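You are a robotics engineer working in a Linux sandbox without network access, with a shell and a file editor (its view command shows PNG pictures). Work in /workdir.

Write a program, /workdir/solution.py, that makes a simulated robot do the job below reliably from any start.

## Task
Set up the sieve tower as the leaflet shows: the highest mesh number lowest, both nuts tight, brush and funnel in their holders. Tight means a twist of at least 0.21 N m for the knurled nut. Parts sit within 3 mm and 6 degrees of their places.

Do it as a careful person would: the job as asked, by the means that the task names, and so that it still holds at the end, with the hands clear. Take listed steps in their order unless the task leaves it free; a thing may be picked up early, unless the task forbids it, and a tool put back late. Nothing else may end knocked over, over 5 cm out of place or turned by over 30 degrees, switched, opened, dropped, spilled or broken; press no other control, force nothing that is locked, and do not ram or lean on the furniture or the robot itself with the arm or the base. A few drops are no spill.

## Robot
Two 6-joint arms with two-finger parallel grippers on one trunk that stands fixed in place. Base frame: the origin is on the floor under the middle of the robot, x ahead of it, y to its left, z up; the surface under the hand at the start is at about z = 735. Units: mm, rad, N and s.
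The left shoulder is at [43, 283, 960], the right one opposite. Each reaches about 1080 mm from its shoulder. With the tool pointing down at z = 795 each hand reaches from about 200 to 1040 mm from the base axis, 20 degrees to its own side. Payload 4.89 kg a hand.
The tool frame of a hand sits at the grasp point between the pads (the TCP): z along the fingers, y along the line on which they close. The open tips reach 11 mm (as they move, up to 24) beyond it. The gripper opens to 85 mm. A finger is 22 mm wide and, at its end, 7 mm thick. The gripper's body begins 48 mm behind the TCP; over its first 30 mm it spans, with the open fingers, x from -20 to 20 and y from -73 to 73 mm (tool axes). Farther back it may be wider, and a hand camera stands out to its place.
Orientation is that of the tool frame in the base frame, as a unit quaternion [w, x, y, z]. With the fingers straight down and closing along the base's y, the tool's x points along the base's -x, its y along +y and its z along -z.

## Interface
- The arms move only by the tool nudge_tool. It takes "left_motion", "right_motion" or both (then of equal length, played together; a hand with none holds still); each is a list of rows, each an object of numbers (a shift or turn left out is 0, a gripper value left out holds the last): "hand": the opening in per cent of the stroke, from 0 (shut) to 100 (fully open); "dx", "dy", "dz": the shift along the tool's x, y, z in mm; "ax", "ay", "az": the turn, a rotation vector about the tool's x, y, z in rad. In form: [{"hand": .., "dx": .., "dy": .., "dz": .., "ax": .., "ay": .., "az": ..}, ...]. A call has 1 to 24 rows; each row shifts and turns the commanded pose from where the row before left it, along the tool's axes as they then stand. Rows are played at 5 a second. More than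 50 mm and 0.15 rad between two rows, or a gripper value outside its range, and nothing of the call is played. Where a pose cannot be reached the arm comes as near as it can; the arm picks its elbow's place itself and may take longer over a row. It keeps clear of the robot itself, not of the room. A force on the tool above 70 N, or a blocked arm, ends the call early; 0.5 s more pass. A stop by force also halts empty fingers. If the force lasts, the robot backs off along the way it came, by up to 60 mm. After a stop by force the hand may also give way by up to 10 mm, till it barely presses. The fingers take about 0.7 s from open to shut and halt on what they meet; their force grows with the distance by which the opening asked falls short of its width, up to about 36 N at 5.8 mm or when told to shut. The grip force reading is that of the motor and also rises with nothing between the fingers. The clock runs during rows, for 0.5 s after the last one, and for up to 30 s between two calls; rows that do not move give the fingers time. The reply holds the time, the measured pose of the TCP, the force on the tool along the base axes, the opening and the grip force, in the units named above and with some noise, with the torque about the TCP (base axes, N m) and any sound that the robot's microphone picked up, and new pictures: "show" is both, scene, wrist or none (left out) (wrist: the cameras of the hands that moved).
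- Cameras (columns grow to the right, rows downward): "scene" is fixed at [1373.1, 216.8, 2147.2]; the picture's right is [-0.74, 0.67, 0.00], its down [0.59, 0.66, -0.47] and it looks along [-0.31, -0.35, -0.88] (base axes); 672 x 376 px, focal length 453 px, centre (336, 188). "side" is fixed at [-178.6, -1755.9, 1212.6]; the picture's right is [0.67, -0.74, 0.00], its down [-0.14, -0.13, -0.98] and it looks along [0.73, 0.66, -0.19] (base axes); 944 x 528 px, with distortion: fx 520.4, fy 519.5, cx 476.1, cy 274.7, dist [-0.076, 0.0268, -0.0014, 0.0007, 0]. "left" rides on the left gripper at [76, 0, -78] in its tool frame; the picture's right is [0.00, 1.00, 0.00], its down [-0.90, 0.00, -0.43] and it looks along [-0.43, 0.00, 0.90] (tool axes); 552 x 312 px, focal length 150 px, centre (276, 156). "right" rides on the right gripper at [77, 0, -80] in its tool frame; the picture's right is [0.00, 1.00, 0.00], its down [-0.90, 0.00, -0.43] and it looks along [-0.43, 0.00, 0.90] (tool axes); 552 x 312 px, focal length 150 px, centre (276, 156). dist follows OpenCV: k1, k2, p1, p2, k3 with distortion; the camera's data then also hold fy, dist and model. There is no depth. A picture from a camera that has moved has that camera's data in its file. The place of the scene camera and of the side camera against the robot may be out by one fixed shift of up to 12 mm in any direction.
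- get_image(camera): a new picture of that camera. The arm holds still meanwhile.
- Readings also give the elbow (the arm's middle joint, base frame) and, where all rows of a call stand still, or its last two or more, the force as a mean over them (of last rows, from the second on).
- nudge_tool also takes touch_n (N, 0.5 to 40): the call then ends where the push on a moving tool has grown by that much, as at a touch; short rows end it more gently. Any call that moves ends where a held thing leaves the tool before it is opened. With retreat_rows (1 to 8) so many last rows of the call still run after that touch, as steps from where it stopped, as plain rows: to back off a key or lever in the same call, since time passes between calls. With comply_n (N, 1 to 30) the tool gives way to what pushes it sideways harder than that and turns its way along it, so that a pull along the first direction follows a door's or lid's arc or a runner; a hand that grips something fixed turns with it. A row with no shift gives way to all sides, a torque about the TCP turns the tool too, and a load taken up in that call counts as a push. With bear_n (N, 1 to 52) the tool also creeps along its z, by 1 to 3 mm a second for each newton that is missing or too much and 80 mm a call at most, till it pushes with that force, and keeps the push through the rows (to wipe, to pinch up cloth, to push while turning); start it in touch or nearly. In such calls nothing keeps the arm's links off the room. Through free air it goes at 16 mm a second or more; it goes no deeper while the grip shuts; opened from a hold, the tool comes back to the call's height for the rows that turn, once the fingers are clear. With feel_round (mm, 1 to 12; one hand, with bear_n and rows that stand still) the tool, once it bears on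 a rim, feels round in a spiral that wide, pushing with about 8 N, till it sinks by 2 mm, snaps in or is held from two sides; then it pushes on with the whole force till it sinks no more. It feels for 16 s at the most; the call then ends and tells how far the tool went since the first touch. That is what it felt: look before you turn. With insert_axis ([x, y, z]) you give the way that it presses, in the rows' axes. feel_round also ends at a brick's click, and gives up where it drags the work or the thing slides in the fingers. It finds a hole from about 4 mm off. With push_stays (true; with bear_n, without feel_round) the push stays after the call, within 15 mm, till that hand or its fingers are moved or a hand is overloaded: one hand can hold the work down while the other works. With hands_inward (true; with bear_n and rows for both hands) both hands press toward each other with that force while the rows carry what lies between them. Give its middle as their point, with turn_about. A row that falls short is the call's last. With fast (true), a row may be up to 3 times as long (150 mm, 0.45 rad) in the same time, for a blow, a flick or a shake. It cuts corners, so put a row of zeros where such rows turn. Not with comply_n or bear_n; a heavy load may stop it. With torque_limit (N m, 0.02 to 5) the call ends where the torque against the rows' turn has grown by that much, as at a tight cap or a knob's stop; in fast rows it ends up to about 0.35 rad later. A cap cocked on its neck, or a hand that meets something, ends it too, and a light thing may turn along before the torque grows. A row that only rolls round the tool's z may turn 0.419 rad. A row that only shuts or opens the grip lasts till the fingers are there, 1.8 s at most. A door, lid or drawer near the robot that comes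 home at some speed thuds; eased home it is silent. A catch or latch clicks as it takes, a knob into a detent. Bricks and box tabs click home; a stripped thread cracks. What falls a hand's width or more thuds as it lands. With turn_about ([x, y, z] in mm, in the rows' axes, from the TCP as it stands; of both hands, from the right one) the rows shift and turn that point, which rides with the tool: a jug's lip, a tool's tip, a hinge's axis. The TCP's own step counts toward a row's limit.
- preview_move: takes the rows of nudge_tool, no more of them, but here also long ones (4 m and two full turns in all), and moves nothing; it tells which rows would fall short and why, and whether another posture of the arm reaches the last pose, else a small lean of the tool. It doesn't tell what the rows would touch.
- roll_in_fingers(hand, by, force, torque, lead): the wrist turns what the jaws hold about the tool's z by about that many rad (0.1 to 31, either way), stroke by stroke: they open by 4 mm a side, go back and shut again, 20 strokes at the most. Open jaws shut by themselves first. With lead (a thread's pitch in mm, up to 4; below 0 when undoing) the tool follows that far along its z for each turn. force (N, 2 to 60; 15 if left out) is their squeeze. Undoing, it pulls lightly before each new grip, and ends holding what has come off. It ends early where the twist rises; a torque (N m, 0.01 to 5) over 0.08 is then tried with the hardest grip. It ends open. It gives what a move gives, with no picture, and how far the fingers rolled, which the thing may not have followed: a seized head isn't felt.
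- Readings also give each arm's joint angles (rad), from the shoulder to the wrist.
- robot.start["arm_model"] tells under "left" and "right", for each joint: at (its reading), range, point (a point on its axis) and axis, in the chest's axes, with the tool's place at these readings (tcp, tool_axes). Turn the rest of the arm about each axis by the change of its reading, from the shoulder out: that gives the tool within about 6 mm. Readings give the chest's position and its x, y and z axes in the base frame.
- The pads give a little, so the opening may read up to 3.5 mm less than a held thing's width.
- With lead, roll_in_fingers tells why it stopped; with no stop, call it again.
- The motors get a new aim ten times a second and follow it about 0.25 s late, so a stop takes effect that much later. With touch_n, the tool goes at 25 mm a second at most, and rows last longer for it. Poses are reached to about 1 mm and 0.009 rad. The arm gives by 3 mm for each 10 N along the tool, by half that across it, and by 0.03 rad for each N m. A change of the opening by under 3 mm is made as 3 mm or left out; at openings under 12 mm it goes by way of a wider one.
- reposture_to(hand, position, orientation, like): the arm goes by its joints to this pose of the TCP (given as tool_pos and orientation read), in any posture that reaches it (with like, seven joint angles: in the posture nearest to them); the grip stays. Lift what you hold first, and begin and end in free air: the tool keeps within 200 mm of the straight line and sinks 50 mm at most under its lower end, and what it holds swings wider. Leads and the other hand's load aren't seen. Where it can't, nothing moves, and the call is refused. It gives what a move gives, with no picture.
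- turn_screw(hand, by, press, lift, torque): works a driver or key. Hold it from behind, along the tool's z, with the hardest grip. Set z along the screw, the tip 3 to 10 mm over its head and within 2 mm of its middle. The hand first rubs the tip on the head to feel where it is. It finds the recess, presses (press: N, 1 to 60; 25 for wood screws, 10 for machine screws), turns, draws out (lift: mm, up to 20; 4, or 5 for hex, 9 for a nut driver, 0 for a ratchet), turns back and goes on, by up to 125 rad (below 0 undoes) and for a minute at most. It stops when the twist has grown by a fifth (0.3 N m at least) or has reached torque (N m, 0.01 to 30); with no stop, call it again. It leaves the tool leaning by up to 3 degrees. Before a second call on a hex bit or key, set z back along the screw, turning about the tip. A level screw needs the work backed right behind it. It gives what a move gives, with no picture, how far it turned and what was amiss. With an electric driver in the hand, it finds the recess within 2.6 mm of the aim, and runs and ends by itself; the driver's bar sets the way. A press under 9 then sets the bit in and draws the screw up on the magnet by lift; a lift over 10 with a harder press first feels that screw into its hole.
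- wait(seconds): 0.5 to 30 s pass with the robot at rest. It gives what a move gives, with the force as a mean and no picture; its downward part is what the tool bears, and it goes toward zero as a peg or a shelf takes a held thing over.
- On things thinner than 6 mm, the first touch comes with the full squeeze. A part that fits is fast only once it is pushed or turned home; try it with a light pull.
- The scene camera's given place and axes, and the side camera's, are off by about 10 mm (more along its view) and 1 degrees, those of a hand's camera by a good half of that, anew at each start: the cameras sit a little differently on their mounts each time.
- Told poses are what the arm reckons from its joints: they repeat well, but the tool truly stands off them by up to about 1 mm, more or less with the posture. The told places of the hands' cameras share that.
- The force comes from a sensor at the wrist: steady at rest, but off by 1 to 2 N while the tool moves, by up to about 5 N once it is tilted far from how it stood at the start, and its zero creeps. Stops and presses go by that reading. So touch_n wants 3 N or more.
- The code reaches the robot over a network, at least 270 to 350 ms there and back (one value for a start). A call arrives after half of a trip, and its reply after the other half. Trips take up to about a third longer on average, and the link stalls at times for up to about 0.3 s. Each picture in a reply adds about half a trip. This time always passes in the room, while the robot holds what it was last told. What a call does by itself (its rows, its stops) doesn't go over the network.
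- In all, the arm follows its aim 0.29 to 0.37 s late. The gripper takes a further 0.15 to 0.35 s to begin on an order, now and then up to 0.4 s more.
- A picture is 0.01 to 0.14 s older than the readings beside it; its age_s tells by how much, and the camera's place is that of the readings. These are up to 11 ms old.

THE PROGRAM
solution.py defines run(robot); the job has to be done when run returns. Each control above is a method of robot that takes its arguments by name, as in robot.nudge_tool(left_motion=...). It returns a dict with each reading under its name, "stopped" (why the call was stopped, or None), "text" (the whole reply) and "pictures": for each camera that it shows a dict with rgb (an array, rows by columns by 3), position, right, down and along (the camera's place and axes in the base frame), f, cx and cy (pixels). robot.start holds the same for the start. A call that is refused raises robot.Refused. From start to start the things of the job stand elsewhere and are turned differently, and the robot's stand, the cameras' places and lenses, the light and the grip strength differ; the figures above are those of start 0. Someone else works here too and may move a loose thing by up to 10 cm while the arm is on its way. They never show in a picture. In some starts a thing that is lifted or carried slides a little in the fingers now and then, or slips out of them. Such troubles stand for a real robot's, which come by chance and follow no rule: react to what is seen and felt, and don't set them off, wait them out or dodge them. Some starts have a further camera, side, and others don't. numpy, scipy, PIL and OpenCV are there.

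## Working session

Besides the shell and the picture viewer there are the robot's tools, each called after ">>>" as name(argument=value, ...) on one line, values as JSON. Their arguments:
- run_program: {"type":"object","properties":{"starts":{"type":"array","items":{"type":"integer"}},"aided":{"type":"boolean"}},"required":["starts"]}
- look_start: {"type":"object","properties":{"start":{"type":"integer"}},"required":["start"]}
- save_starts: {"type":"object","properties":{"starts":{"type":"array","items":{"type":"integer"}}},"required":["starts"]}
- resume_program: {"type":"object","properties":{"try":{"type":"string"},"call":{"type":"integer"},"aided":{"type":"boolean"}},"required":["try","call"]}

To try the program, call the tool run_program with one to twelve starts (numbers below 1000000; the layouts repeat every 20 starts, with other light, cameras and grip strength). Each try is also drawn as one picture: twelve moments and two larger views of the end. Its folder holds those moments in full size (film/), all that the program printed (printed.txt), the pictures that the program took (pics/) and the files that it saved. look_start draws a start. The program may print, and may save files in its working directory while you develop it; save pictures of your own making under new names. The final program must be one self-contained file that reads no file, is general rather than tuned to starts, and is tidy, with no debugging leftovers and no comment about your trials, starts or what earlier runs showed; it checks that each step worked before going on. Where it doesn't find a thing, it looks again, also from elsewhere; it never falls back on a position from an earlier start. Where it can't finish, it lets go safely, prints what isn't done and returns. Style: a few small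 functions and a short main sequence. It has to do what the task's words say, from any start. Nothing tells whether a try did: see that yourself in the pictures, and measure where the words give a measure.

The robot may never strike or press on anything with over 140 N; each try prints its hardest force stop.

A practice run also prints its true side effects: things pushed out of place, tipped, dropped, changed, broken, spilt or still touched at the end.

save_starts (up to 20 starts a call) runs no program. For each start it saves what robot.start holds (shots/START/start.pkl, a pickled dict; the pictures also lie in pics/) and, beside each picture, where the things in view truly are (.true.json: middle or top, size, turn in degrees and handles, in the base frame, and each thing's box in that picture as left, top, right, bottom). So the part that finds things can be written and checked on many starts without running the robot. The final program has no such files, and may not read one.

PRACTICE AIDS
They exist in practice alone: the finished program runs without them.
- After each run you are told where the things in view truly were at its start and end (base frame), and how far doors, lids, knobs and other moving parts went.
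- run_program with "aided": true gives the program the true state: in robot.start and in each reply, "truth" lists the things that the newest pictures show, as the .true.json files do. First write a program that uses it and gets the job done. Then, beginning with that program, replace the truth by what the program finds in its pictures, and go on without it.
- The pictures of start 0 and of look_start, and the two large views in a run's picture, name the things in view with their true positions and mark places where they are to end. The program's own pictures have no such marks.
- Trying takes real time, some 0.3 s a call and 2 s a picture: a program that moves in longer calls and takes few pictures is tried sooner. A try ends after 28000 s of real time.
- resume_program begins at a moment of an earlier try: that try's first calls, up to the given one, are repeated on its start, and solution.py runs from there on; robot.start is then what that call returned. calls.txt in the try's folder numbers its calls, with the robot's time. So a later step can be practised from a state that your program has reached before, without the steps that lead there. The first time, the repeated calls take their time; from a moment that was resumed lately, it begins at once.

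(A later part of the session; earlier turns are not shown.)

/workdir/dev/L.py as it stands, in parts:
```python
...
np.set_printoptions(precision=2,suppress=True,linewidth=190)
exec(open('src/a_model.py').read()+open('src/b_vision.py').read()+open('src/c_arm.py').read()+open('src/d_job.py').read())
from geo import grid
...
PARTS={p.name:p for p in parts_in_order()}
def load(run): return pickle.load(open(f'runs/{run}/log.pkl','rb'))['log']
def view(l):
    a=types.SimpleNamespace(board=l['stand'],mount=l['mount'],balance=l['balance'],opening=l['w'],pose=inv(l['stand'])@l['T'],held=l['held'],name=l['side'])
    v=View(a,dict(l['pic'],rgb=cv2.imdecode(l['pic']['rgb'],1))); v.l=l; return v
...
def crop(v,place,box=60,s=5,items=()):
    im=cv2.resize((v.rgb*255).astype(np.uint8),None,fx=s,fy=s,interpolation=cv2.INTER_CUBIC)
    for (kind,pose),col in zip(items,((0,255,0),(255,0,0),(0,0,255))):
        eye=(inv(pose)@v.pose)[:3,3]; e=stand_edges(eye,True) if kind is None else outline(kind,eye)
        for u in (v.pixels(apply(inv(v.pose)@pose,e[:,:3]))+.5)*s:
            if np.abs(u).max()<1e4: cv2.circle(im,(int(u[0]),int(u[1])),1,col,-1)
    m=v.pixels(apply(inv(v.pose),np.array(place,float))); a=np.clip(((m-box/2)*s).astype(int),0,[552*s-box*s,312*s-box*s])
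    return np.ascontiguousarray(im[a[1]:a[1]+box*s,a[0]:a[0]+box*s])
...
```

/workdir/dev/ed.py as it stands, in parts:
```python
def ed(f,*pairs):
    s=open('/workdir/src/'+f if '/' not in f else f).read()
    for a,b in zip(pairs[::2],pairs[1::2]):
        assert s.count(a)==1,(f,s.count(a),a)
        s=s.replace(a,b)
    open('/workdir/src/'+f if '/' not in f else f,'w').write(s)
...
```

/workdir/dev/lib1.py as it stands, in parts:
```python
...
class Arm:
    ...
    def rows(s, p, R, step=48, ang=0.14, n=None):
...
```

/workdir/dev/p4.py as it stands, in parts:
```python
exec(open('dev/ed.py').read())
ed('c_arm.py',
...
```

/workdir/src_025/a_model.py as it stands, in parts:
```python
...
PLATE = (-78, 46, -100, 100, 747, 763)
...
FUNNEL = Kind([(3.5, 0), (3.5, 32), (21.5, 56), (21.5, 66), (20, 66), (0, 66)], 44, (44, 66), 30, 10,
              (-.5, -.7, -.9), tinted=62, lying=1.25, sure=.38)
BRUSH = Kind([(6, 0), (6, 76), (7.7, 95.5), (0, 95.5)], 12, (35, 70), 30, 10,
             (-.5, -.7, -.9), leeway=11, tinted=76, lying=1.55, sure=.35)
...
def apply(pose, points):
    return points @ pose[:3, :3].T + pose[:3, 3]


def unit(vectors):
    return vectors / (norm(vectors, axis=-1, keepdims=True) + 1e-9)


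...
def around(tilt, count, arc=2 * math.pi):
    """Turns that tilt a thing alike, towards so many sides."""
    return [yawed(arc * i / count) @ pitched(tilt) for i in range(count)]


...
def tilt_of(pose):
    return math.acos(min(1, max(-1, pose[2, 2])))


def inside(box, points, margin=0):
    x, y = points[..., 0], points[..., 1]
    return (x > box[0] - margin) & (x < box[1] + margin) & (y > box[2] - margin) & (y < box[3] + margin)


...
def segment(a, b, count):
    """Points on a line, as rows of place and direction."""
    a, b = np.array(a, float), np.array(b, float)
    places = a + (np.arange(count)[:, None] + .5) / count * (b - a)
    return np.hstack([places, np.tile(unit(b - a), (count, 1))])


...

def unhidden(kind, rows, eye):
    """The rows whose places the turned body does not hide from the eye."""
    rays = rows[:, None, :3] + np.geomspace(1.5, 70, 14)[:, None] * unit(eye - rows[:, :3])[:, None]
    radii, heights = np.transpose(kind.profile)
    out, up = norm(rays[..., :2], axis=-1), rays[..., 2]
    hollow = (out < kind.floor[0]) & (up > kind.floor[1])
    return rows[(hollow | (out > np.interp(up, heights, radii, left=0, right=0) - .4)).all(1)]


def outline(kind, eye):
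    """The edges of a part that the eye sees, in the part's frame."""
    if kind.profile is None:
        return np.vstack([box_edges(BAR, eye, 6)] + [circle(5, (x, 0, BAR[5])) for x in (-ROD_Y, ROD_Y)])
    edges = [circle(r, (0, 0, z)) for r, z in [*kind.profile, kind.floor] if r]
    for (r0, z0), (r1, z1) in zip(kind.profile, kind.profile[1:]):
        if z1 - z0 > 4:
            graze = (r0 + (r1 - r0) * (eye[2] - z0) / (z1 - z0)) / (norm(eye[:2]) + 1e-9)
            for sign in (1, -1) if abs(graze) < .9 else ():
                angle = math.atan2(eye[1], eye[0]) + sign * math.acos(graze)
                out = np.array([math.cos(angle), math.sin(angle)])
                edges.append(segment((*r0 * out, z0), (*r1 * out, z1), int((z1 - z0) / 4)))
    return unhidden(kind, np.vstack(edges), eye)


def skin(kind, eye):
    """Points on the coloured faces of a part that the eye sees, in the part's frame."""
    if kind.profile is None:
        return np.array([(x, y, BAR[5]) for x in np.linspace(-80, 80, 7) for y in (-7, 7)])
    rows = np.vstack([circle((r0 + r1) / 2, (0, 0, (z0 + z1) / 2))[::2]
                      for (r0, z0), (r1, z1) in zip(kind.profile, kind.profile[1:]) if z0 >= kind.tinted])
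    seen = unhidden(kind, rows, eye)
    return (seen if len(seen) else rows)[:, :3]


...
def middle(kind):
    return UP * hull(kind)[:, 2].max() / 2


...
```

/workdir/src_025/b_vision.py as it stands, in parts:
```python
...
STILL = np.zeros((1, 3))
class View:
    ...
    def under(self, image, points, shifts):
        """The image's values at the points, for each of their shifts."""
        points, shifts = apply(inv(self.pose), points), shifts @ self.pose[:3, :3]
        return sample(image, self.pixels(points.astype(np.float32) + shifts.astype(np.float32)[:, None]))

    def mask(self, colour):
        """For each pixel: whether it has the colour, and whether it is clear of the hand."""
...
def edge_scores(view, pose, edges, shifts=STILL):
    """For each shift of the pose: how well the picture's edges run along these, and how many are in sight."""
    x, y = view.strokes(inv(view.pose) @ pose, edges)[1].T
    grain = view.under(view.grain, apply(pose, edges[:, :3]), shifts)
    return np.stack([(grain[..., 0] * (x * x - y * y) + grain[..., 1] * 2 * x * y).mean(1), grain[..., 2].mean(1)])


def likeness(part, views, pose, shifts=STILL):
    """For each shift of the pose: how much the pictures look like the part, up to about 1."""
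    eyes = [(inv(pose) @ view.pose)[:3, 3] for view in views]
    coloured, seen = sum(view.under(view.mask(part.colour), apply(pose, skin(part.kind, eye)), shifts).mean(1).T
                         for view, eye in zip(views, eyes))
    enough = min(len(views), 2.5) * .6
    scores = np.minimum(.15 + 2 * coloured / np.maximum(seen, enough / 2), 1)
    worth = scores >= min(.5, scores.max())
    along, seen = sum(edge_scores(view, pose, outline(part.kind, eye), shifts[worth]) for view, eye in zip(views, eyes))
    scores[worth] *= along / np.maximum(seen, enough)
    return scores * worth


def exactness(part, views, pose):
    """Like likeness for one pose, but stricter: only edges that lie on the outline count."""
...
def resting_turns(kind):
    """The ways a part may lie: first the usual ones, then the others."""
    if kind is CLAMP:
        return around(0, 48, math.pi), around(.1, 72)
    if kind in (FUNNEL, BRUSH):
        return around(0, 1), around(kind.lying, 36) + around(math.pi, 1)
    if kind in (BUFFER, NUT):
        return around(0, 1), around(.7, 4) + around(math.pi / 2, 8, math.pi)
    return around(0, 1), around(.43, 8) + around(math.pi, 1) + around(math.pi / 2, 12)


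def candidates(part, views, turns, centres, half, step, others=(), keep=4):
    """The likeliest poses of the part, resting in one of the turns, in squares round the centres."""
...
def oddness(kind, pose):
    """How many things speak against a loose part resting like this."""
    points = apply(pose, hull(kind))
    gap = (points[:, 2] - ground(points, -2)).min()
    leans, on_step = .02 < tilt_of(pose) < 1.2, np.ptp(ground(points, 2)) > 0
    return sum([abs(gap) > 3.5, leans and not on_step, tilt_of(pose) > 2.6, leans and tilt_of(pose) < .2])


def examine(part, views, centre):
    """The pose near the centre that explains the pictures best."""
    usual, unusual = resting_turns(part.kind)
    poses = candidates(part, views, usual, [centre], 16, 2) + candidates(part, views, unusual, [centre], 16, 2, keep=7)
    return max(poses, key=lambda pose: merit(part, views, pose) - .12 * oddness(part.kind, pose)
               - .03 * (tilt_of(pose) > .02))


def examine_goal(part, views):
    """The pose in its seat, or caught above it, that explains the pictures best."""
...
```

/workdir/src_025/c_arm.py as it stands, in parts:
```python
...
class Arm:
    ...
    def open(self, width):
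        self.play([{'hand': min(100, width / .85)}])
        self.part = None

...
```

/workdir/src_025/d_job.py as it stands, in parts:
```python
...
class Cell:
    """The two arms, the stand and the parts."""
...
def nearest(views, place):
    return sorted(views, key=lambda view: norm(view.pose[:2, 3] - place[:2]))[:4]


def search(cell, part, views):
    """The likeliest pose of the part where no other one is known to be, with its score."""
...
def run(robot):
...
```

```bash
cd /workdir && cat dev/debug.py; cat dev/t25.py
```

```text
# ================= DEBUG (dev builds only)
import pickle, time, functools, traceback
np.set_printoptions(precision=1, suppress=True, linewidth=200)
TN={'catch pan':'catch pan','sieve 325':'purple sieve','sieve 200':'blue sieve','sieve 150':'teal sieve','sieve 100':'green sieve','sieve 80':'yellow sieve','sieve 60':'orange sieve','sieve 40':'red sieve','lid':'sieve lid','clamp bar':'clamp bar','right buffer':'rubber buffer','left buffer':'rubber buffer','right nut':'knurled nut','left nut':'knurled nut','funnel':'powder funnel','brush':'sieve brush'}
class G: after=lambda:0; cap=7500; truth=None; log=[]; tag=''; cell=None; calls=0; t0=time.time(); stand=None; out=open('dbg.txt','w'); states={}
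def P(*a): print(*a,file=G.out,flush=True)
class Proxy:
    def __init__(s,r): s.r=r; s.start=r.start; s.Refused=r.Refused
    def __getattr__(s,n):
        def f(**k):
            G.calls+=1
            if time.time()-G.t0>G.cap: raise TimeoutError('cap')
            r=getattr(s.r,n)(**k)
            if n=='get_image': G.truth=r.get('truth'); G.pic=r['pictures'][k['camera']]
            elif n=='roll_in_fingers': P('   roll',r[k['hand']+'_tool_pos'],[l for l in r['text'].split('\n') if not l.startswith(('left','right','chest'))])
            elif r['stopped'] and 'as was asked' not in r['stopped']: P('   STOP',G.calls,r['stopped'])
            if G.tag=='seat' and ('touch_n' in k or 'bear_n' in k) and (r['stopped'] or len(k.get('left_motion') or k.get('right_motion'))<24): G.touch.append(r[G.cell.working.name+'_tool_pos'][2])
            if 'sound' in r['text'] or 'heard' in r['text']: P('   SOUND',G.calls,[l for l in r['text'].split('\n') if 'sound' in l or 'heard' in l])
            G.clock=r.get('clock',getattr(G,'clock',0)); return r
        return f
def vs(part,pose,arm=None):
    T=G.truth
    if T is None or pose is None: return ''
    T=T['things'] if isinstance(T,dict) else T; arm=arm or G.cell.working
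    c=apply(arm.board@pose,middle(part.kind)); L=[t for t in T if t['name']==TN[part.name]]
    if not L: return 'unseen'
    t=min(L,key=lambda t:norm(c-t['centre'])); return f"err {c-t['centre']} truetilt {t['tilt']}"
def desc(part,pose): return f"{apply(pose,middle(part.kind))} tilt {math.degrees(tilt_of(pose)):.0f}"
def wrap(name,before=None,after=None):
    f=globals()[name]
    def g(*a,**k):
        old=G.tag; G.tag=name
        if before: before(*a,**k)
        try: r=f(*a,**k)
        finally: G.tag=old
        if after: after(r,*a,**k)
        return r
    globals()[name]=g
_look=Arm.look
def look(s):
    v=_look(s); v.n=len(G.log)
    G.log.append(dict(tag=G.tag,part=getattr(G,'part',''),side=s.name,pic=dict(G.pic,rgb=cv2.imencode('.png',G.pic['rgb'],[16,1])[1]),truth=G.truth,T=s.board@s.pose,w=s.opening,stand=s.board,mount=s.mount,balance=s.balance,held=s.held,plate=G.cell.stand,call=G.calls))
    return v
Arm.look=look
def state(cell): return dict(arms=[(a.board,a.mount,a.balance) for a in cell.arms],parts=[(p.pose,p.placed) for p in cell.parts],working=cell.arms.index(cell.working))
def b_install(cell,part):
    G.part=part.name; G.states[G.calls]=state(cell); P(f'== {part.name} call {G.calls} clock {G.clock:.0f} real {time.time()-G.t0:.0f}')
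wrap('install',b_install)
wrap('rough_stand',None,lambda r,V:P('  rough %d %.2f'%(len(V),r[0]),r[1][:3,3]))
wrap('calibrate',None,lambda r,cell,arm,b:P('cal',arm.name,arm.board[:3,3],'yaw %.4f'%math.atan2(arm.board[1,0],arm.board[0,0]),arm.mount,arm.balance*100))
wrap('fit_camera',None,lambda r,arm,V:P('  fit_camera %.2f'%r,arm.board[:3,3],arm.mount))
def b_fs(cell,V): G.s0=cell.stand
wrap('follow_stand',b_fs,lambda r,cell,V:np.allclose(G.s0,cell.stand) or P('  STAND moved',change_between(np.eye(4),cell.stand)*[1,1,1,57,57,57]))
def a_share(r,cell,views):
    for p in cell.parts:
        if not p.placed and (not getattr(G,'part','') or p.name==G.part): P('  search',p.name,desc(p,p.pose),'%.2f'%likeness(p,nearest(views,centre_of(p)),p.pose)[0])
wrap('share_out',None,a_share)
wrap('survey',lambda cell:P('  survey',G.calls))
def a_cv(r,cell,part): G.views=r
wrap('close_views',None,a_cv)
def a_loc(r,cell,part):
    if not r: return
    V=G.views; P('  located',[v.n for v in V],V[0].arm.name,desc(part,part.pose),'like %.2f ex %.2f'%(likeness(part,V,part.pose)[0],exactness(part,V,part.pose)),vs(part,part.pose),'GOAL' if is_at_goal(part) else '')
wrap('locate',None,a_loc)
wrap('examine',None,lambda r,part,V,c: likeness(part,V,r)[0]>.4 or P('  MISS',[v.n for v in V],desc(part,r),'like %.2f'%likeness(part,V,r)[0],vs(part,r)))
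wrap('examine_goal',None,lambda r,part,V: likeness(part,V,r)[0]>.4 or P('  MISS goal',[v.n for v in V],desc(part,r),'like %.2f'%likeness(part,V,r)[0],vs(part,r)))
wrap('next_move',None,lambda r,cell,part:P('  plan NONE') if r is None else P('  plan',r[1][0].name,'to',r[0][:3,3],'angles',np.degrees(angles_of(r[1][1]@r[1][2]))))
def a_pick(r,cell,part,arm,pose,grasp): P('  picked',len(G.log)-1,'w',arm.opening,'shift',(arm.pose@arm.held-pose)[:3,3],vs(part,arm.pose@arm.held,arm))
wrap('pick',None,a_pick)
wrap('measure_hold',None,lambda r,arm:P('  hold',len(G.log)-1,'w',arm.opening,'change',change_between(arm.held,r)*[1,1,1,57,57,57],vs(arm.part,arm.pose@r,arm),'angles',np.degrees(angles_of(arm.pose))))
def b_seat(arm,kind,tool): G.c0=G.calls; G.touch=[]
wrap('seat',b_seat,lambda r,arm,kind,tool:P('  seated touches',len(G.touch),np.array(G.touch)-tool[2,3]-arm.board[2,3],(arm.pose-tool)[:3,3],'F',arm.reply[arm.name+'_ft_force']))
wrap('let_go',lambda cell:P('  TROUBLE',G.calls,traceback.format_exc().split('\n')[-2],cell.working.pose[:3,3],'w',cell.working.opening))
wrap('drag_clear',None,lambda r,cell,part:P('  DRAGGED',desc(part,part.pose))); wrap('pull_clear',None,lambda r,cell,part:P('  PULLED',r,desc(part,part.pose))); wrap('change_height'); wrap('tighten'); wrap('take_off',lambda c,n:P('  TAKE OFF')); wrap('is_under_nut',None,lambda r,c,b:P('  under nut',len(G.log)-1,r,vs(b,b.goal)))
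_Cell=Cell
def Cell(robot): G.cell=_Cell(robot); return G.cell
_run=run
def run(robot):
    if RESUME:
        st=pickle.loads(RESUME); robot.start.update(robot.wait(seconds=.5)); robot.start.setdefault('arm_model',{h:{'point':[[60,420*s,0]]} for h,s in(('left',1),('right',-1))}); G.clock=0
        def prepare(cell):
            for a,v in zip(cell.arms,st['arms']): a.board,a.mount,a.balance=map(np.array,v)
            for p,v in zip(cell.parts,st['parts']): p.pose,p.placed=(None if v[0] is None else np.array(v[0])),v[1]
            cell.working=cell.arms[st['working']]
        globals()['prepare']=prepare; _i=install; globals()['install']=lambda c,p:p.placed or _i(c,p)
    try: G.start=robot.start; _run(Proxy(robot)); G.after()
    except Exception: P(traceback.format_exc()); print(traceback.format_exc()[-150:])
    P(f'END calls {G.calls} clock {G.clock:.0f} real {time.time()-G.t0:.0f} pics {len(G.log)} undone',[p.name for p in G.cell.parts if not p.placed])
    pickle.dump(dict(log=G.log,states=G.states),open('log.pkl','wb'))
exec(open('dev/L.py').read())
for run,firsts in (('022_start96',(130,142)),('020_start52',(146,158)),('020_start48',(126,138)),('021_start64',(69,81)),('020_start59',(126,))):
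    log=load(run); cell,part=cell_at(run,'funnel') if run!='021_start64' else cell_at('022_start96','funnel')
    if run=='021_start64':
        for q in cell.parts: q.pose=None
    for f in firsts:
        assert log[f]['tag']=='survey' and log[f+7]['tag']=='survey',[l['tag'] for l in log[f-2:f+10]]
        V=[view(l) for l in log[f:f+8]]; t=time.time()
        c=next(c for c in (true_centre(l,'funnel',np.zeros(3)) for l in log[f:f+8]) if c is not None)
        s,pose=search(cell,part,V)
        near=nearest(V,c); tp=examine(part,near,c[:2])
        print(run,f,'true',c,'found',apply(pose,middle(part.kind)),'%.2f'%s,'at true',apply(tp,middle(part.kind))-c,'%.0f'%math.degrees(tilt_of(tp)),'%.2f'%likeness(part,near,tp)[0],oddness(part.kind,tp),'%.0fs'%(time.time()-t),flush=True)
```

```bash
cd /workdir && export OMP_NUM_THREADS=1 && cat dev/mkf.py; cat > dev/t32.py <<'E'
exec(open('dev/L.py').read())
D=pickle.load(open('dev/funnels.pkl','rb'))
for i,d in enumerate(D): print(i,d['run'],d['c'],d['tilt'],len(d['survey']),len(d['near']),{k:v for k,v in d['t'].items() if k not in('box','name','centre')} if i in (1,3) else '')
ims=[]
for i in (1,3,8,10,12,15,17,19,23):
    d=D[i]
    V=nearest([view(l) for l in d['survey'][0]],d['c'])[:3] if d['survey'] else []
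    V+=[view(l) for l in d['near'][0]] if d['near'] else []
    row=[crop(v,d['c'],box=60,s=3) for v in V]
    row+=[np.zeros((180,180,3),np.uint8)]*(5-len(row))
    ims.append(np.hstack(row))
ims.append(ims[0]*0)
cv2.imwrite('v/a.png',np.hstack([np.vstack(ims[:5]),np.vstack(ims[5:])])[...,::-1])
E
python3 dev/t32.py
```

```text
# small data set of funnel drops: near views + surveys, with the true centre / tilt / yaw
exec(open('dev/L.py').read())
import glob,re
D=[]
for f in sorted(glob.glob('runs/025*/log.pkl'))+['runs/022_start96/log.pkl','runs/020_start52/log.pkl','runs/020_start48/log.pkl','runs/021_start64/log.pkl']:
    run=f.split('/')[1]; log=load(run); seen={}
    for i,l in enumerate(log):
        if l['part']!='funnel' or l['tag'] not in('survey','close_views') : continue
        if l['tag']=='survey' and (log[i-1]['tag']=='survey' and i-seen.get('last',-99)<8): continue
        if l['tag']=='close_views' and i-seen.get('lastc',-99)==1: continue
        seen['last' if l['tag']=='survey' else 'lastc']=i
        grp=log[i:i+(8 if l['tag']=='survey' else 2)]
        T=[(g,t) for g in grp for t in things(g,'funnel')]
        if not T or any(g['tag']!=l['tag'] for g in grp): continue
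        g,t=T[0]; c=apply(inv(g['stand']),np.array(t['centre'],float))
        if t['tilt']<20: continue
        key=tuple((c//4).astype(int)); e=seen.setdefault(key,dict(run=run,c=c,tilt=t['tilt'],t=t,survey=[],near=[]))
        if not e['survey'] and not e['near']: D.append(e)
        k='survey' if l['tag']=='survey' else 'near'
        if len(e[k])<(1 if k=='survey' else 5): e[k].append([dict(g,truth=None) for g in grp])
pickle.dump(D,open('dev/funnels.pkl','wb'))
for i,e in enumerate(D): print(i,e['run'][-3:],e['c'].round(),e['tilt'],len(e['survey']),len(e['near']),end=' | ')
print(D[0]['t'])
0 025_start120 [  83.13 -113.69  759.87] 73 1 5 
1 025_start121 [ -24.34 -102.94  767.75] 89 1 5 {'size': [44.0, 42.0, 66.0], 'yaw': -132.0, 'tilt': 89, 'foot_top_z': [740.0, 795.0]}
2 025_start121 [ -25.59 -104.28  767.49] 89 1 4 
3 025_start123 [-150.73  -54.95  779.96] 180 1 5 {'size': [44.0, 42.0, 66.0], 'yaw': 67.0, 'tilt': 180, 'foot_top_z': [747.0, 813.0]}
4 025_start125 [ -81.16 -104.81  759.81] 73 1 2 
5 025_start125 [   6.81 -154.87  759.81] 73 1 3 
6 025_start125 [   6.09 -156.7   759.85] 73 0 1 
7 025_start125 [   5.79 -186.87  759.81] 73 1 2 
8 025_start127 [-79.08 -35.45 767.96] 57 1 5 
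9 025_start127 [-79.16 -37.25 767.38] 57 1 5 
10 025_start130 [-129.15 -129.58  779.78] 180 1 5 
11 025_start131 [  12.26 -150.59  759.75] 73 1 2 
12 025_start131 [  44.27 -140.62  774.75] 102 1 5 
13 025_start131 [  44.43 -139.24  774.69] 102 1 5 
14 025_start134 [  53.57 -195.92  759.54] 73 1 5 
15 025_start134 [  18.53 -102.93  767.54] 57 1 4 
16 025_start134 [  20.08 -101.32  767.48] 57 1 5 
17 025_start138 [   3.12 -188.58  779.64] 180 1 5 
18 025_start138 [   5.09 -187.52  779.41] 180 1 4 
19 025_start138 [  13.05 -170.5   779.41] 180 1 5 
20 025_start138 [  11.14 -171.59  779.64] 180 1 5 
21 022_start96 [ -59.55 -177.23  759.89] 73 1 5 
22 020_start52 [  55.73 -185.73  759.41] 73 1 5 
23 020_start48 [ 114.92 -198.84  753.43] 85 1 5 
24 020_start48 [ 113.93 -200.97  753.82] 85 1 4 
25 021_start64 [  28.58 -145.22  760.84] 72 1 4 
26 021_start64 [-143.53  -47.41  759.84] 73 0 1 
```

View /workdir/v/a.png

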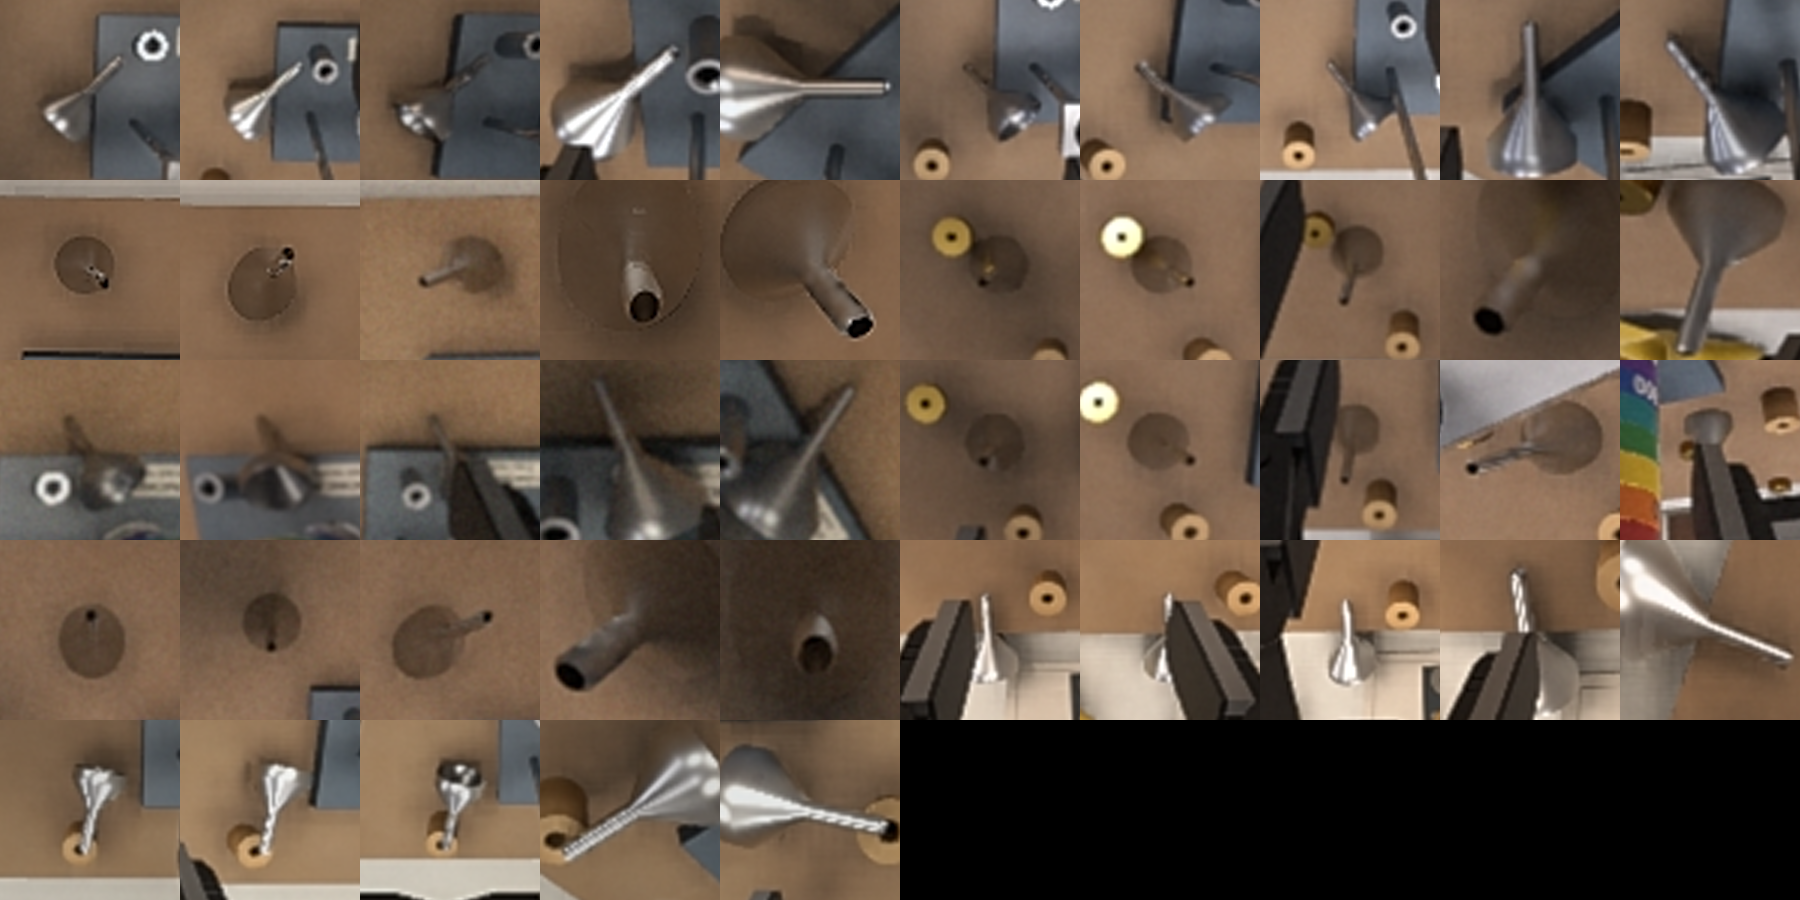

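```bash
cd /workdir && export OMP_NUM_THREADS=1 && cat > dev/t33.py <<'E'
exec(open('dev/L.py').read())
var=sys.argv[1]
D=pickle.load(open('dev/funnels.pkl','rb'))
part=PARTS['funnel']
_like=likeness; _outline=outline; _rt=resting_turns
def clear(kind,rows,eye,sign):
    rays = rows[:, None, :3] + sign*np.geomspace(1.5, 70, 14)[:, None] * unit(eye - rows[:, :3])[:, None]
    radii, heights = np.transpose(kind.profile)
    out, up = norm(rays[..., :2], axis=-1), rays[..., 2]
    return (out > np.interp(up, heights, radii, left=0, right=0) - .4).all(1)
def outline(kind,eye):
    e=_outline(kind,eye)
    if var=='A': return e
    keep=clear(kind,e,eye,-1)|(e[:,2]<.1)|((e[:,2]>65.9)&(norm(e[:,:2],axis=1)>21))
    e=e[keep]
    if var=='C':
        side=e[np.abs(e[:,5])>.1]; d=side.copy(); d[:,:3]+=d[:,3:]*1; side[:,:3]-=side[:,3:]
        e=np.vstack([e[np.abs(e[:,5])<=.1],side,d])
    return e
def likeness(part,views,pose,shifts=STILL):
    if tilt_of(pose)<.5: return _like(part,views,pose,shifts)
    eyes = [(inv(pose) @ view.pose)[:3, 3] for view in views]
    along, seen = sum(edge_scores(view, pose, outline(part.kind, eye), shifts) for view, eye in zip(views, eyes))
    return along/np.maximum(seen,min(len(views), 2.5) * .6)
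def resting_turns(kind): return around(0,1), around(1.25,36)+around(1.,36)+around(1.55,36)+around(1.8,36)+around(math.pi,1)
for i in (0,1,3,4,5,7,8,10,11,12,14,15,17,19,21,22,23,25):
    d=D[i]; c=d['c']; out=[]
    V=nearest([view(l) for l in d['survey'][0]],c)
    for W in [V]+[[view(l) for l in n] for n in d['near'][:1]]:
        t=time.time(); p=examine(part,W,c[:2]+[5,-4]); 
        f=[likeness(part,W,examine(part,W,c[:2]+o))[0] for o in ([0,-85],[-70,50])]
        out.append('err %s tilt %3.0f like %.2f odd %d false %.2f %.2f'%(np.array2string(apply(p,middle(FUNNEL))-c,precision=0),math.degrees(tilt_of(p)),likeness(part,W,p)[0],oddness(FUNNEL,p),*f))
    print(var,i,d['tilt'],' | '.join(out),flush=True)
E
(python3 dev/t33.py A > v/A.txt &  python3 dev/t33.py C > v/C.txt; wait); cat v/A.txt v/C.txt
```

```text
A 0 73 err [-5. -1.  7.] tilt  86 like 0.22 odd 0 false 0.29 0.25 | err [-0.  0. 14.] tilt 102 like 0.25 odd 0 false 0.13 0.19
A 1 89 err [-0. -2.  1.] tilt  89 like 0.28 odd 0 false 0.07 0.19 | err [ 0. -2.  1.] tilt  87 like 0.36 odd 0 false 0.12 0.23
A 3 180 err [0. 0. 0.] tilt 180 like 0.50 odd 1 false 0.12 0.18 | err [1. 0. 0.] tilt 180 like 0.34 odd 1 false 0.10 0.39
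A 4 73 err [-0.  0.  1.] tilt  73 like 0.42 odd 0 false 0.05 0.14 | err [-1.  1.  0.] tilt  71 like 0.56 odd 0 false -0.00 0.32
A 5 73 err [-0. -1.  3.] tilt  73 like 0.39 odd 0 false 0.14 0.16 | err [ 0. -1.  1.] tilt  73 like 0.42 odd 0 false 0.10 0.16
A 7 73 err [-0. -1.  2.] tilt  70 like 0.42 odd 0 false 0.19 0.23 | err [ 0. -1.  1.] tilt  76 like 0.42 odd 0 false 0.19 0.22
A 8 57 err [ 1. -1.  0.] tilt  56 like 0.35 odd 0 false 0.07 0.28 | err [ 2. -1.  0.] tilt  56 like 0.24 odd 0 false 0.28 0.13
A 10 180 err [ 0. -0.  0.] tilt 180 like 0.62 odd 1 false 0.04 0.22 | err [-1. -0.  0.] tilt 180 like 0.25 odd 1 false 0.02 0.30
A 11 73 err [-2.  0.  1.] tilt  72 like 0.45 odd 0 false 0.11 0.20 | err [-1. -1.  0.] tilt  71 like 0.47 odd 0 false 0.14 0.16
A 12 102 err [ 0.  1. -0.] tilt 104 like 0.27 odd 0 false 0.16 0.25 | err [-1.  1.  0.] tilt 102 like 0.33 odd 0 false 0.18 0.17
A 14 73 err [ 6. -1.  1.] tilt  70 like 0.25 odd 0 false 0.37 0.23 | err [ 0. -1.  1.] tilt  72 like 0.37 odd 0 false 0.16 0.17
A 15 57 err [ 1. -1.  1.] tilt  57 like 0.21 odd 0 false 0.13 0.39 | err [2. 0. 0.] tilt  56 like 0.30 odd 0 false 0.11 0.27
A 17 180 err [-0.  1.  0.] tilt 180 like 0.51 odd 1 false 0.16 0.30 | err [-1.  0.  0.] tilt 180 like 0.31 odd 1 false 0.22 0.25
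A 19 180 err [-2. -1.  1.] tilt 180 like 0.55 odd 1 false 0.16 0.10 | err [-2. -1.  1.] tilt 180 like 0.59 odd 1 false 0.31 0.28
A 21 73 err [-0. -2.  0.] tilt  72 like 0.38 odd 0 false 0.05 0.10 | err [-0. -2.  1.] tilt  72 like 0.35 odd 0 false 0.10 0.06
A 22 73 err [0. 1. 0.] tilt  72 like 0.36 odd 0 false 0.26 0.28 | err [0. 1. 1.] tilt  72 like 0.36 odd 0 false 0.26 0.26
A 23 85 err [ 1. -3.  4.] tilt  90 like 0.39 odd 0 false 0.21 0.20 | err [ 2. -4. -0.] tilt  87 like 0.25 odd 0 false 0.19 0.17
A 25 72 err [-0.  1.  1.] tilt  72 like 0.42 odd 0 false 0.14 0.29 | err [-1.  0.  0.] tilt  72 like 0.37 odd 0 false 0.21 0.22
C 0 73 err [0. 0. 2.] tilt  74 like 0.43 odd 0 false 0.16 0.22 | err [ 0.  1. -0.] tilt  71 like 0.48 odd 0 false 0.09 0.11
C 1 89 err [ 0. -2. -0.] tilt  87 like 0.40 odd 0 false 0.09 0.19 | err [ 0. -2.  0.] tilt  87 like 0.59 odd 0 false 0.09 0.28
C 3 180 err [1. 0. 0.] tilt 180 like 0.64 odd 1 false 0.16 0.15 | err [1. 0. 0.] tilt 180 like 0.36 odd 1 false 0.11 0.21
C 4 73 err [-0.  0.  1.] tilt  73 like 0.55 odd 0 false 0.03 0.11 | err [-1.  2.  0.] tilt  73 like 0.56 odd 0 false 0.05 0.20
C 5 73 err [ 0. -0.  2.] tilt  73 like 0.51 odd 0 false 0.10 0.26 | err [ 0. -1.  1.] tilt  73 like 0.57 odd 0 false 0.16 0.20
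C 7 73 err [ 0. -1.  1.] tilt  72 like 0.54 odd 0 false 0.22 0.21 | err [ 0. -1.  1.] tilt  76 like 0.55 odd 0 false 0.22 0.18
C 8 57 err [ 1. -1.  0.] tilt  57 like 0.39 odd 0 false 0.16 0.05 | err [ 2. -1.  0.] tilt  56 like 0.40 odd 0 false 0.16 0.15
C 10 180 err [ 0. -0.  0.] tilt 180 like 0.77 odd 1 false 0.04 0.14 | err [-1. -0.  0.] tilt 180 like 0.23 odd 1 false 0.05 0.09
C 11 73 err [-2.  0.  1.] tilt  72 like 0.58 odd 0 false 0.09 0.28 | err [-1. -1.  0.] tilt  72 like 0.54 odd 0 false 0.11 0.19
C 12 102 err [-0.  1.  1.] tilt 104 like 0.39 odd 0 false 0.12 0.22 | err [-1.  1. -0.] tilt 101 like 0.56 odd 0 false 0.09 0.23
C 14 73 err [ 2. -0.  2.] tilt  76 like 0.41 odd 0 false 0.26 0.12 | err [ 0. -1.  0.] tilt  73 like 0.44 odd 0 false 0.16 0.02
C 15 57 err [ 1. -1.  1.] tilt  57 like 0.30 odd 0 false 0.07 0.27 | err [2. 0. 0.] tilt  56 like 0.51 odd 0 false 0.15 0.32
C 17 180 err [-0.  1.  0.] tilt 180 like 0.66 odd 1 false 0.16 0.13 | err [-1.  0.  0.] tilt 180 like 0.40 odd 1 false 0.36 0.19
C 19 180 err [-2. -1.  1.] tilt 180 like 0.69 odd 1 false 0.15 0.22 | err [-2. -1.  1.] tilt 180 like 0.74 odd 1 false 0.34 0.19
C 21 73 err [-0. -2.  0.] tilt  73 like 0.46 odd 0 false 0.07 0.06 | err [-0. -2.  1.] tilt  73 like 0.48 odd 0 false 0.07 0.07
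C 22 73 err [-0.  1.  0.] tilt  72 like 0.46 odd 0 false 0.13 0.13 | err [0. 1. 1.] tilt  73 like 0.49 odd 0 false 0.01 0.10
C 23 85 err [ 1. -2.  4.] tilt  90 like 0.55 odd 0 false 0.28 0.21 | err [ 1. -1.  1.] tilt  87 like 0.44 odd 0 false 0.28 0.17
C 25 72 err [-0.  1.  1.] tilt  74 like 0.41 odd 0 false 0.17 0.19 | err [-1.  0. -0.] tilt  72 like 0.49 odd 0 false 0.16 0.21
```

```bash
cd /workdir && export OMP_NUM_THREADS=1 && cat dev/ed.py && cat > dev/e15.py <<'E'
exec(open('dev/ed.py').read())
import re
def sub(f,a,b):
    s=open(f).read(); assert s.count(a)==1,(f,a,s.count(a)); open(f,'w').write(s.replace(a,b))
A,B,C,D='src/a_model.py','src/b_vision.py','src/c_arm.py','src/d_job.py'
sub(A,'''def unhidden(kind, rows, eye):
    """The rows whose places the turned body does not hide from the eye."""
    rays = rows[:, None, :3] + np.geomspace(1.5, 70, 14)[:, None] * unit(eye - rows[:, :3])[:, None]
''','''def unhidden(kind, rows, eye, way=1):
    """Whether the rays from the rows' places to the eye (or away from it) pass the turned body by."""
    rays = rows[:, None, :3] + way * np.geomspace(1.5, 70, 14)[:, None] * unit(eye - rows[:, :3])[:, None]
''')
sub(A,'''    return rows[(hollow | (out > np.interp(up, heights, radii, left=0, right=0) - .4)).all(1)]
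''','''    return (hollow | (out > np.interp(up, heights, radii, left=0, right=0) - .4)).all(1)
''')
sub(A,'''                edges.append(segment((*r0 * out, z0), (*r1 * out, z1), int((z1 - z0) / 4)))
    return unhidden(kind, np.vstack(edges), eye)
''','''                edges.append(segment((*r0 * out, z0), (*r1 * out, z1), int((z1 - z0) / (2 if kind is FUNNEL else 4))))
    rows = np.vstack(edges)
    if kind is FUNNEL:                # its bends are round: only its ends and its contour show
        rows = rows[np.isin(rows[:, 2], (0, kind.profile[-1][1])) | unhidden(kind, rows, eye, -1)]
    return rows[unhidden(kind, rows, eye)]
''')
sub(A,'''    seen = unhidden(kind, rows, eye)
''','''    seen = rows[unhidden(kind, rows, eye)]
''')
sub(B,'''    coloured, seen = sum(view.under(view.mask(part.colour), apply(pose, skin(part.kind, eye)), shifts).mean(1).T
                         for view, eye in zip(views, eyes))
    enough = min(len(views), 2.5) * .6
    scores = np.minimum(.15 + 2 * coloured / np.maximum(seen, enough / 2), 1)
''','''    enough, scores = min(len(views), 2.5) * .6, np.ones(len(shifts))
    if part.kind is not FUNNEL or tilt_of(pose) < .5:         # a fallen funnel mirrors the colours round it
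        coloured, seen = sum(view.under(view.mask(part.colour), apply(pose, skin(part.kind, eye)), shifts).mean(1).T
                             for view, eye in zip(views, eyes))
        scores = np.minimum(.15 + 2 * coloured / np.maximum(seen, enough / 2), 1)
''')
sub(B,'''    if kind in (FUNNEL, BRUSH):
        return around(0, 1), around(kind.lying, 36) + around(math.pi, 1)
''','''    if kind is BRUSH:
        return around(0, 1), around(kind.lying, 36) + around(math.pi, 1)
    if kind is FUNNEL:                # either end may rest on a step
        return around(0, 1), [turn for tilt in (1, 1.25, 1.55, 1.8) for turn in around(tilt, 48)] + around(math.pi, 1)
''')
E
python3 dev/e15.py && cat > dev/t34.py <<'E'
exec(open('dev/L.py').read())
import os
D=pickle.load(open('dev/funnels.pkl','rb'))
if not os.path.exists('dev/fstates.pkl'):
    pickle.dump({r:(lambda S:S[sorted(S)[-1]])(pickle.load(open(f'runs/{r}/log.pkl','rb'))['states']) for r in {d['run'] for d in D}},open('dev/fstates.pkl','wb'))
ST=pickle.load(open('dev/fstates.pkl','rb'))
def mk(run):
    r=types.SimpleNamespace(start=pickle.load(open(f"shots/{int(run.split('start')[1])%20}/start.pkl",'rb'))); cell=Cell(r); st=ST[run]
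    for a,v in zip(cell.arms,st['arms']): a.board,a.mount,a.balance=v
    for p,v in zip(cell.parts,st['parts']): p.pose,p.placed=v
    cell.working=cell.arms[st['working']]; return cell,cell.parts[-2]
if __name__=='__main__':
  for i in map(int,sys.argv[1:]):
    d=D[i]; c=d['c']; cell,part=mk(d['run']); V=[view(l) for l in d['survey'][0]]; t=time.time(); part.misses=[]
    s,p=search(cell,part,V); t=time.time()-t; e=apply(p,middle(FUNNEL))-c
    part.misses=[c[:2]+o for o in ([0,0],[12,12],[-12,-12])]; s2,p2=search(cell,part,V)
    print(i,d['tilt'],'err',e.round(),'tilt %.0f score %.2f'%(math.degrees(tilt_of(p)),s),'next %.2f'%s2,apply(p2,middle(FUNNEL)).round(),'%.0f'%math.degrees(tilt_of(p2)),'%.0fs'%t,flush=True)
E
python3 dev/t34.py 0; (python3 dev/t34.py 1 3 4 8 10 12 > v/A.txt & python3 dev/t34.py 14 15 17 21 23 25 > v/C.txt; wait); cat v/A.txt v/C.txt
```

```text
def ed(f,*pairs):
    s=open('/workdir/src/'+f if '/' not in f else f).read()
    for a,b in zip(pairs[::2],pairs[1::2]):
        assert s.count(a)==1,(f,s.count(a),a)
        s=s.replace(a,b)
    open('/workdir/src/'+f if '/' not in f else f,'w').write(s)
def cut(f,a,b,new):
    p='/workdir/src/'+f if '/' not in f else f; s=open(p).read(); i=s.index(a); j=s.index(b,i+1) if b else len(s)
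    open(p,'w').write(s[:i]+new+s[j:])
0 73 err [-0.  0.  2.] tilt 74 score 0.34 next 0.19 [ 121. -301.  757.] 88 106s
Still running in the background as job /tmp/bash_jobs.1000/316c64c1afbf (pid 9876).
```

```bash
cd /workdir && cat v/A.txt v/C.txt
```

```text
1 89 err [-0. -2.  1.] tilt 89 score 0.23 next 0.22 [ 127. -308.  753.] 80 107s
3 180 err [0. 0. 0.] tilt 180 score 0.45 next 0.19 [121. 304. 761.] 101 87s
4 73 err [-1.  0.  1.] tilt 73 score 0.44 next 0.20 [ 122. -301.  755.] 88 90s
8 57 err [193. 279.  -2.] tilt 67 score 0.25 next 0.25 [114. 244. 766.] 67 91s
10 180 err [ 0. -0.  0.] tilt 180 score 0.57 next 0.21 [ 59. -12. 792.] 106 86s
14 73 err [ 3. -1.  2.] tilt 83 score 0.31 next 0.23 [  98. -384.  761.] 74 105s
15 57 err [110. 362. -20.] tilt 71 score 0.19 next 0.19 [129. 259. 747.] 71 90s
17 180 err [-0.  1.  0.] tilt 180 score 0.46 next 0.20 [ 36.  28. 796.] 0 89s
21 73 err [-0. -2.  1.] tilt 73 score 0.35 next 0.21 [ 39. -20. 786.] 90 89s
23 85 err [-6.  5. 10.] tilt 101 score 0.30 next 0.26 [  86. -204.  780.] 0 86s
```

```bash
cd /workdir && export OMP_NUM_THREADS=1 && cat v/A.txt v/C.txt | grep -E '^(12|25) '; for f in runs/02[0235]*/dbg.txt; do grep -m1 'search funnel' $f | awk '{print $NF}'; done | sort | tr '\n' ' '; cat > dev/t35.py <<'E'
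exec(open('dev/t34.py').read().split("if __name__")[0])
def parts_scores(V,pose):
    out=[]
    for sel in (lambda e:e[:,2]<32.1,lambda e:(e[:,2]>32.1)&(e[:,2]<60),lambda e:e[:,2]>=60):
        a=s=0
        for v in V:
            e=outline(FUNNEL,(inv(pose)@v.pose)[:3,3]); e=e[sel(e)]
            if len(e): x=edge_scores(v,pose,e)[:,0]; a+=x[0]; s+=x[1]
        out.append(a/max(s,1.5))
    return np.array(out)
for i,fs in ((8,[(114,244),(121,-301)]),(15,[(129,259),(121,304)]),(1,[(127,-308),(121,304)]),(23,[(86,-204),(121,304)]),(14,[(98,-384)]),(10,[(59,-12)]),(12,[(121,304)])):
    d=D[i]; part=PARTS['funnel']; V=[view(l) for l in d['survey'][0]]
    for c in [d['c'][:2]]+fs:
        W=nearest(V,np.array(c)); p=candidates(part,W,resting_turns(FUNNEL)[1][::2],[np.array(c)],8,4,keep=4)
        p=max(p,key=lambda p:likeness(part,W,p)[0])
        print(i,apply(p,middle(FUNNEL)).round(),'%.0f'%math.degrees(tilt_of(p)),'like %.2f ex %.2f'%(likeness(part,W,p)[0],exactness(part,W,p)),parts_scores(W,p),oddness(FUNNEL,p),inside(PLATE,p[:3,3]))
E
python3 dev/t35.py
```

```text
0.50 0.51 0.52 0.52 0.53 0.53 0.53 0.54 0.54 0.54 0.54 0.55 0.55 0.55 0.55 0.56 0.56 0.56 0.57 0.57 0.58 0.58 0.58 0.65 0.66 0.67 0.68 0.69 0.70 0.70 0.71 0.72 0.73 0.78 0.78 8 [-78. -36. 768.] 56 like 0.38 ex 0.56 [0.38 0.39 0.38] 0 False
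8 [114. 244. 765.] 67 like 0.35 ex 0.36 [0.26 0.24 0.37] 0 False
8 [ 128. -298.  760.] 102 like 0.30 ex 0.33 [0.36 0.37 0.06] 0 False
15 [  21. -104.  768.] 57 like 0.28 ex 0.43 [0.27 0.36 0.26] 0 False
15 [128. 258. 747.] 69 like 0.29 ex 0.22 [0.27 0.24 0.13] 0 False
15 [121. 294. 757.] 81 like 0.20 ex 0.18 [0.18 0.36 0.05] 0 False
1 [ -25. -105.  769.] 89 like 0.44 ex 0.58 [0.5  0.4  0.42] 0 True
1 [ 127. -308.  752.] 81 like 0.32 ex 0.40 [0.47 0.33 0.  ] 0 False
1 [120. 311. 759.] 92 like 0.31 ex 0.27 [0.19 0.44 0.3 ] 0 False
23 [ 115. -201.  758.] 90 like 0.56 ex 0.75 [0.69 0.45 0.37] 0 False
23 [  99. -200.  765.] 52 like 0.26 ex 0.35 [ 0.27  0.43 -0.07] 1 False
23 [121. 303. 756.] 92 like 0.27 ex 0.23 [0.18 0.35 0.23] 0 False
14 [  54. -197.  765.] 65 like 0.44 ex 0.49 [0.49 0.34 0.2 ] 1 False
14 [ 102. -391.  758.] 76 like 0.32 ex 0.43 [0.16 0.1  0.54] 1 False
10 [-129. -130.  780.] 180 like 0.77 ex 0.82 [0.73 0.74 0.83] 1 False
10 [ 59.  -4. 791.] 106 like 0.32 ex 0.49 [-0.06  0.08  0.66] 0 False
12 [  45. -140.  776.] 105 like 0.39 ex 0.57 [0.4  0.45 0.34] 0 False
12 [126. 304. 749.] 68 like 0.28 ex 0.17 [0.26 0.42 0.07] 1 False
```

```bash
cd /workdir && export OMP_NUM_THREADS=1 && cat v/A.txt v/C.txt | grep -E '^(12|25) '; cat /tmp/bash_jobs.1000/316c64c1afbf/stderr | tail -5; cat > dev/t36.py <<'E'
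exec(open('dev/L.py').read())
import glob,re
part=PARTS['funnel']; U=[]
for f in sorted(glob.glob('runs/02[25]*/log.pkl')):
    run=f.split('/')[1]; log=load(run); n={}
    for l in open(f'runs/{run}/dbg.txt'):
        m=re.search(r'located \[(\d+), (\d+)\] \w+ \[([^\]]*)\] tilt (\d+) like (\S+) ex (\S+).*truetilt (\d+)',l)
        if m and log[int(m[1])]['part']=='funnel' and int(m[7])<10:
            c=np.array(m[3].split(),float); k='goal' if 'GOAL' in l else 'home'
            if k in n: continue
            n[k]=1; U.append(dict(run=run,k=k,c=c,like=float(m[5]),logs=[dict(log[int(m[i])],truth=None) for i in (1,2)]))
pickle.dump(U,open('dev/upright.pkl','wb')); print(len(U))
E
python3 dev/t36.py; cat > dev/t37.py <<'E'
exec(open('dev/L.py').read())
part=PARTS['funnel']
for u in pickle.load(open('dev/upright.pkl','rb')):
    if u['k']!=sys.argv[1]: continue
    V=[view(l) for l in u['logs']]; t=time.time()
    p=examine_goal(part,V) if u['k']=='goal' else examine(part,V,u['c'][:2]+[3,3])
    print(u['run'][-3:],u['k'],'old %.2f new %.2f ex %.2f'%(u['like'],likeness(part,V,p)[0],exactness(part,V,p)),(apply(p,middle(FUNNEL))-u['c']).round(1),'%.0f'%math.degrees(tilt_of(p)),'%.0fs'%(time.time()-t),flush=True)
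E
(python3 dev/t37.py goal > v/A.txt & python3 dev/t37.py home > v/C.txt; wait); paste v/A.txt v/C.txt
```

```text
39
t81 goal old 0.54 new 0.50 ex 0.52 [-0.4  0.2  0.1] 1 1s	t81 home old 0.63 new 0.59 ex 0.43 [-0.8  0.9 -0. ] 0 4s
t83 goal old 0.54 new 0.51 ex 0.52 [-0.1 -0.1  0.1] 2 0s	t83 home old 0.56 new 0.53 ex 0.47 [-0.9  1.1  0. ] 0 5s
t87 goal old 0.53 new 0.50 ex 0.55 [-0.1 -0.1  0. ] 1 0s	t87 home old 0.56 new 0.54 ex 0.41 [ 0.4 -0.7  0. ] 0 4s
t89 goal old 0.54 new 0.49 ex 0.53 [ 0.4 -0.5 -0.1] 2 0s	t89 home old 0.75 new 0.71 ex 0.50 [ 1. -1.  0.] 0 3s
t90 goal old 0.53 new 0.49 ex 0.54 [-0.3 -0.1 -0. ] 1 1s	t90 home old 0.63 new 0.56 ex 0.44 [-0.8  1.1 -0. ] 0 3s
t93 goal old 0.50 new 0.46 ex 0.54 [-0.2 -0.1 -0.1] 1 1s	t93 home old 0.61 new 0.59 ex 0.46 [-0.  -0.6  0. ] 0 3s
t94 goal old 0.52 new 0.48 ex 0.52 [-0.2 -0.4  0.1] 1 1s	t94 home old 0.67 new 0.64 ex 0.51 [-0.5  0.6 -0. ] 0 3s
t95 goal old 0.55 new 0.51 ex 0.53 [-0.1 -0.1 -0.1] 2 1s	t95 home old 0.59 new 0.56 ex 0.40 [0.6 0.6 0. ] 0 2s
t97 goal old 0.52 new 0.48 ex 0.54 [-0.3 -0.   0.1] 1 1s	t96 home old 0.68 new 0.67 ex 0.43 [-0.7  0.8 -0. ] 0 2s
t98 goal old 0.52 new 0.49 ex 0.42 [ 0.3 -0.1  0.1] 1 1s	t97 home old 0.64 new 0.60 ex 0.47 [-0.3  0.6  0. ] 0 2s
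120 goal old 0.55 new 0.50 ex 0.54 [-0.1 -0.1 -0.1] 1 1s	t98 home old 0.62 new 0.58 ex 0.39 [ 0.4 -0.9  0. ] 0 2s
123 goal old 0.52 new 0.51 ex 0.59 [-0.   0.1  0. ] 0 1s	120 home old 0.58 new 0.52 ex 0.40 [-0.5 -0.6 -0. ] 0 2s
125 goal old 0.55 new 0.51 ex 0.52 [ 0.2 -0.3 -0. ] 2 1s	121 home old 0.62 new 0.55 ex 0.41 [-0.5  1.  -0. ] 0 3s
130 goal old 0.55 new 0.50 ex 0.50 [-0.3 -0.3  0.2] 2 1s	123 home old 0.61 new 0.58 ex 0.49 [-0.6  1.1 -0. ] 0 3s
131 goal old 0.56 new 0.51 ex 0.53 [-0.2 -0.1  0. ] 1 0s	125 home old 0.73 new 0.70 ex 0.52 [ 0.4 -0.5  0. ] 0 2s
133 goal old 0.53 new 0.50 ex 0.51 [ 0.5 -0.  -0. ] 2 1s	127 home old 0.58 new 0.54 ex 0.35 [-0.2  0.8 -0. ] 0 2s
134 goal old 0.72 new 0.70 ex 0.51 [-0.1 -0.1  0. ] 0 1s	130 home old 0.54 new 0.52 ex 0.34 [ 1.  -0.3  0. ] 0 3s
138 goal old 0.53 new 0.52 ex 0.56 [ 0.2 -0.1  0. ] 1 1s	131 home old 0.72 new 0.71 ex 0.50 [ 0.1 -1.1  0. ] 0 3s
	133 home old 0.60 new 0.56 ex 0.35 [ 0.3 -0.6  0. ] 0 2s
	134 home old 0.63 new 0.60 ex 0.47 [-0.   0.4 -0. ] 0 3s
	138 home old 0.56 new 0.50 ex 0.34 [-0.4  0.5 -0. ] 0 2s
```

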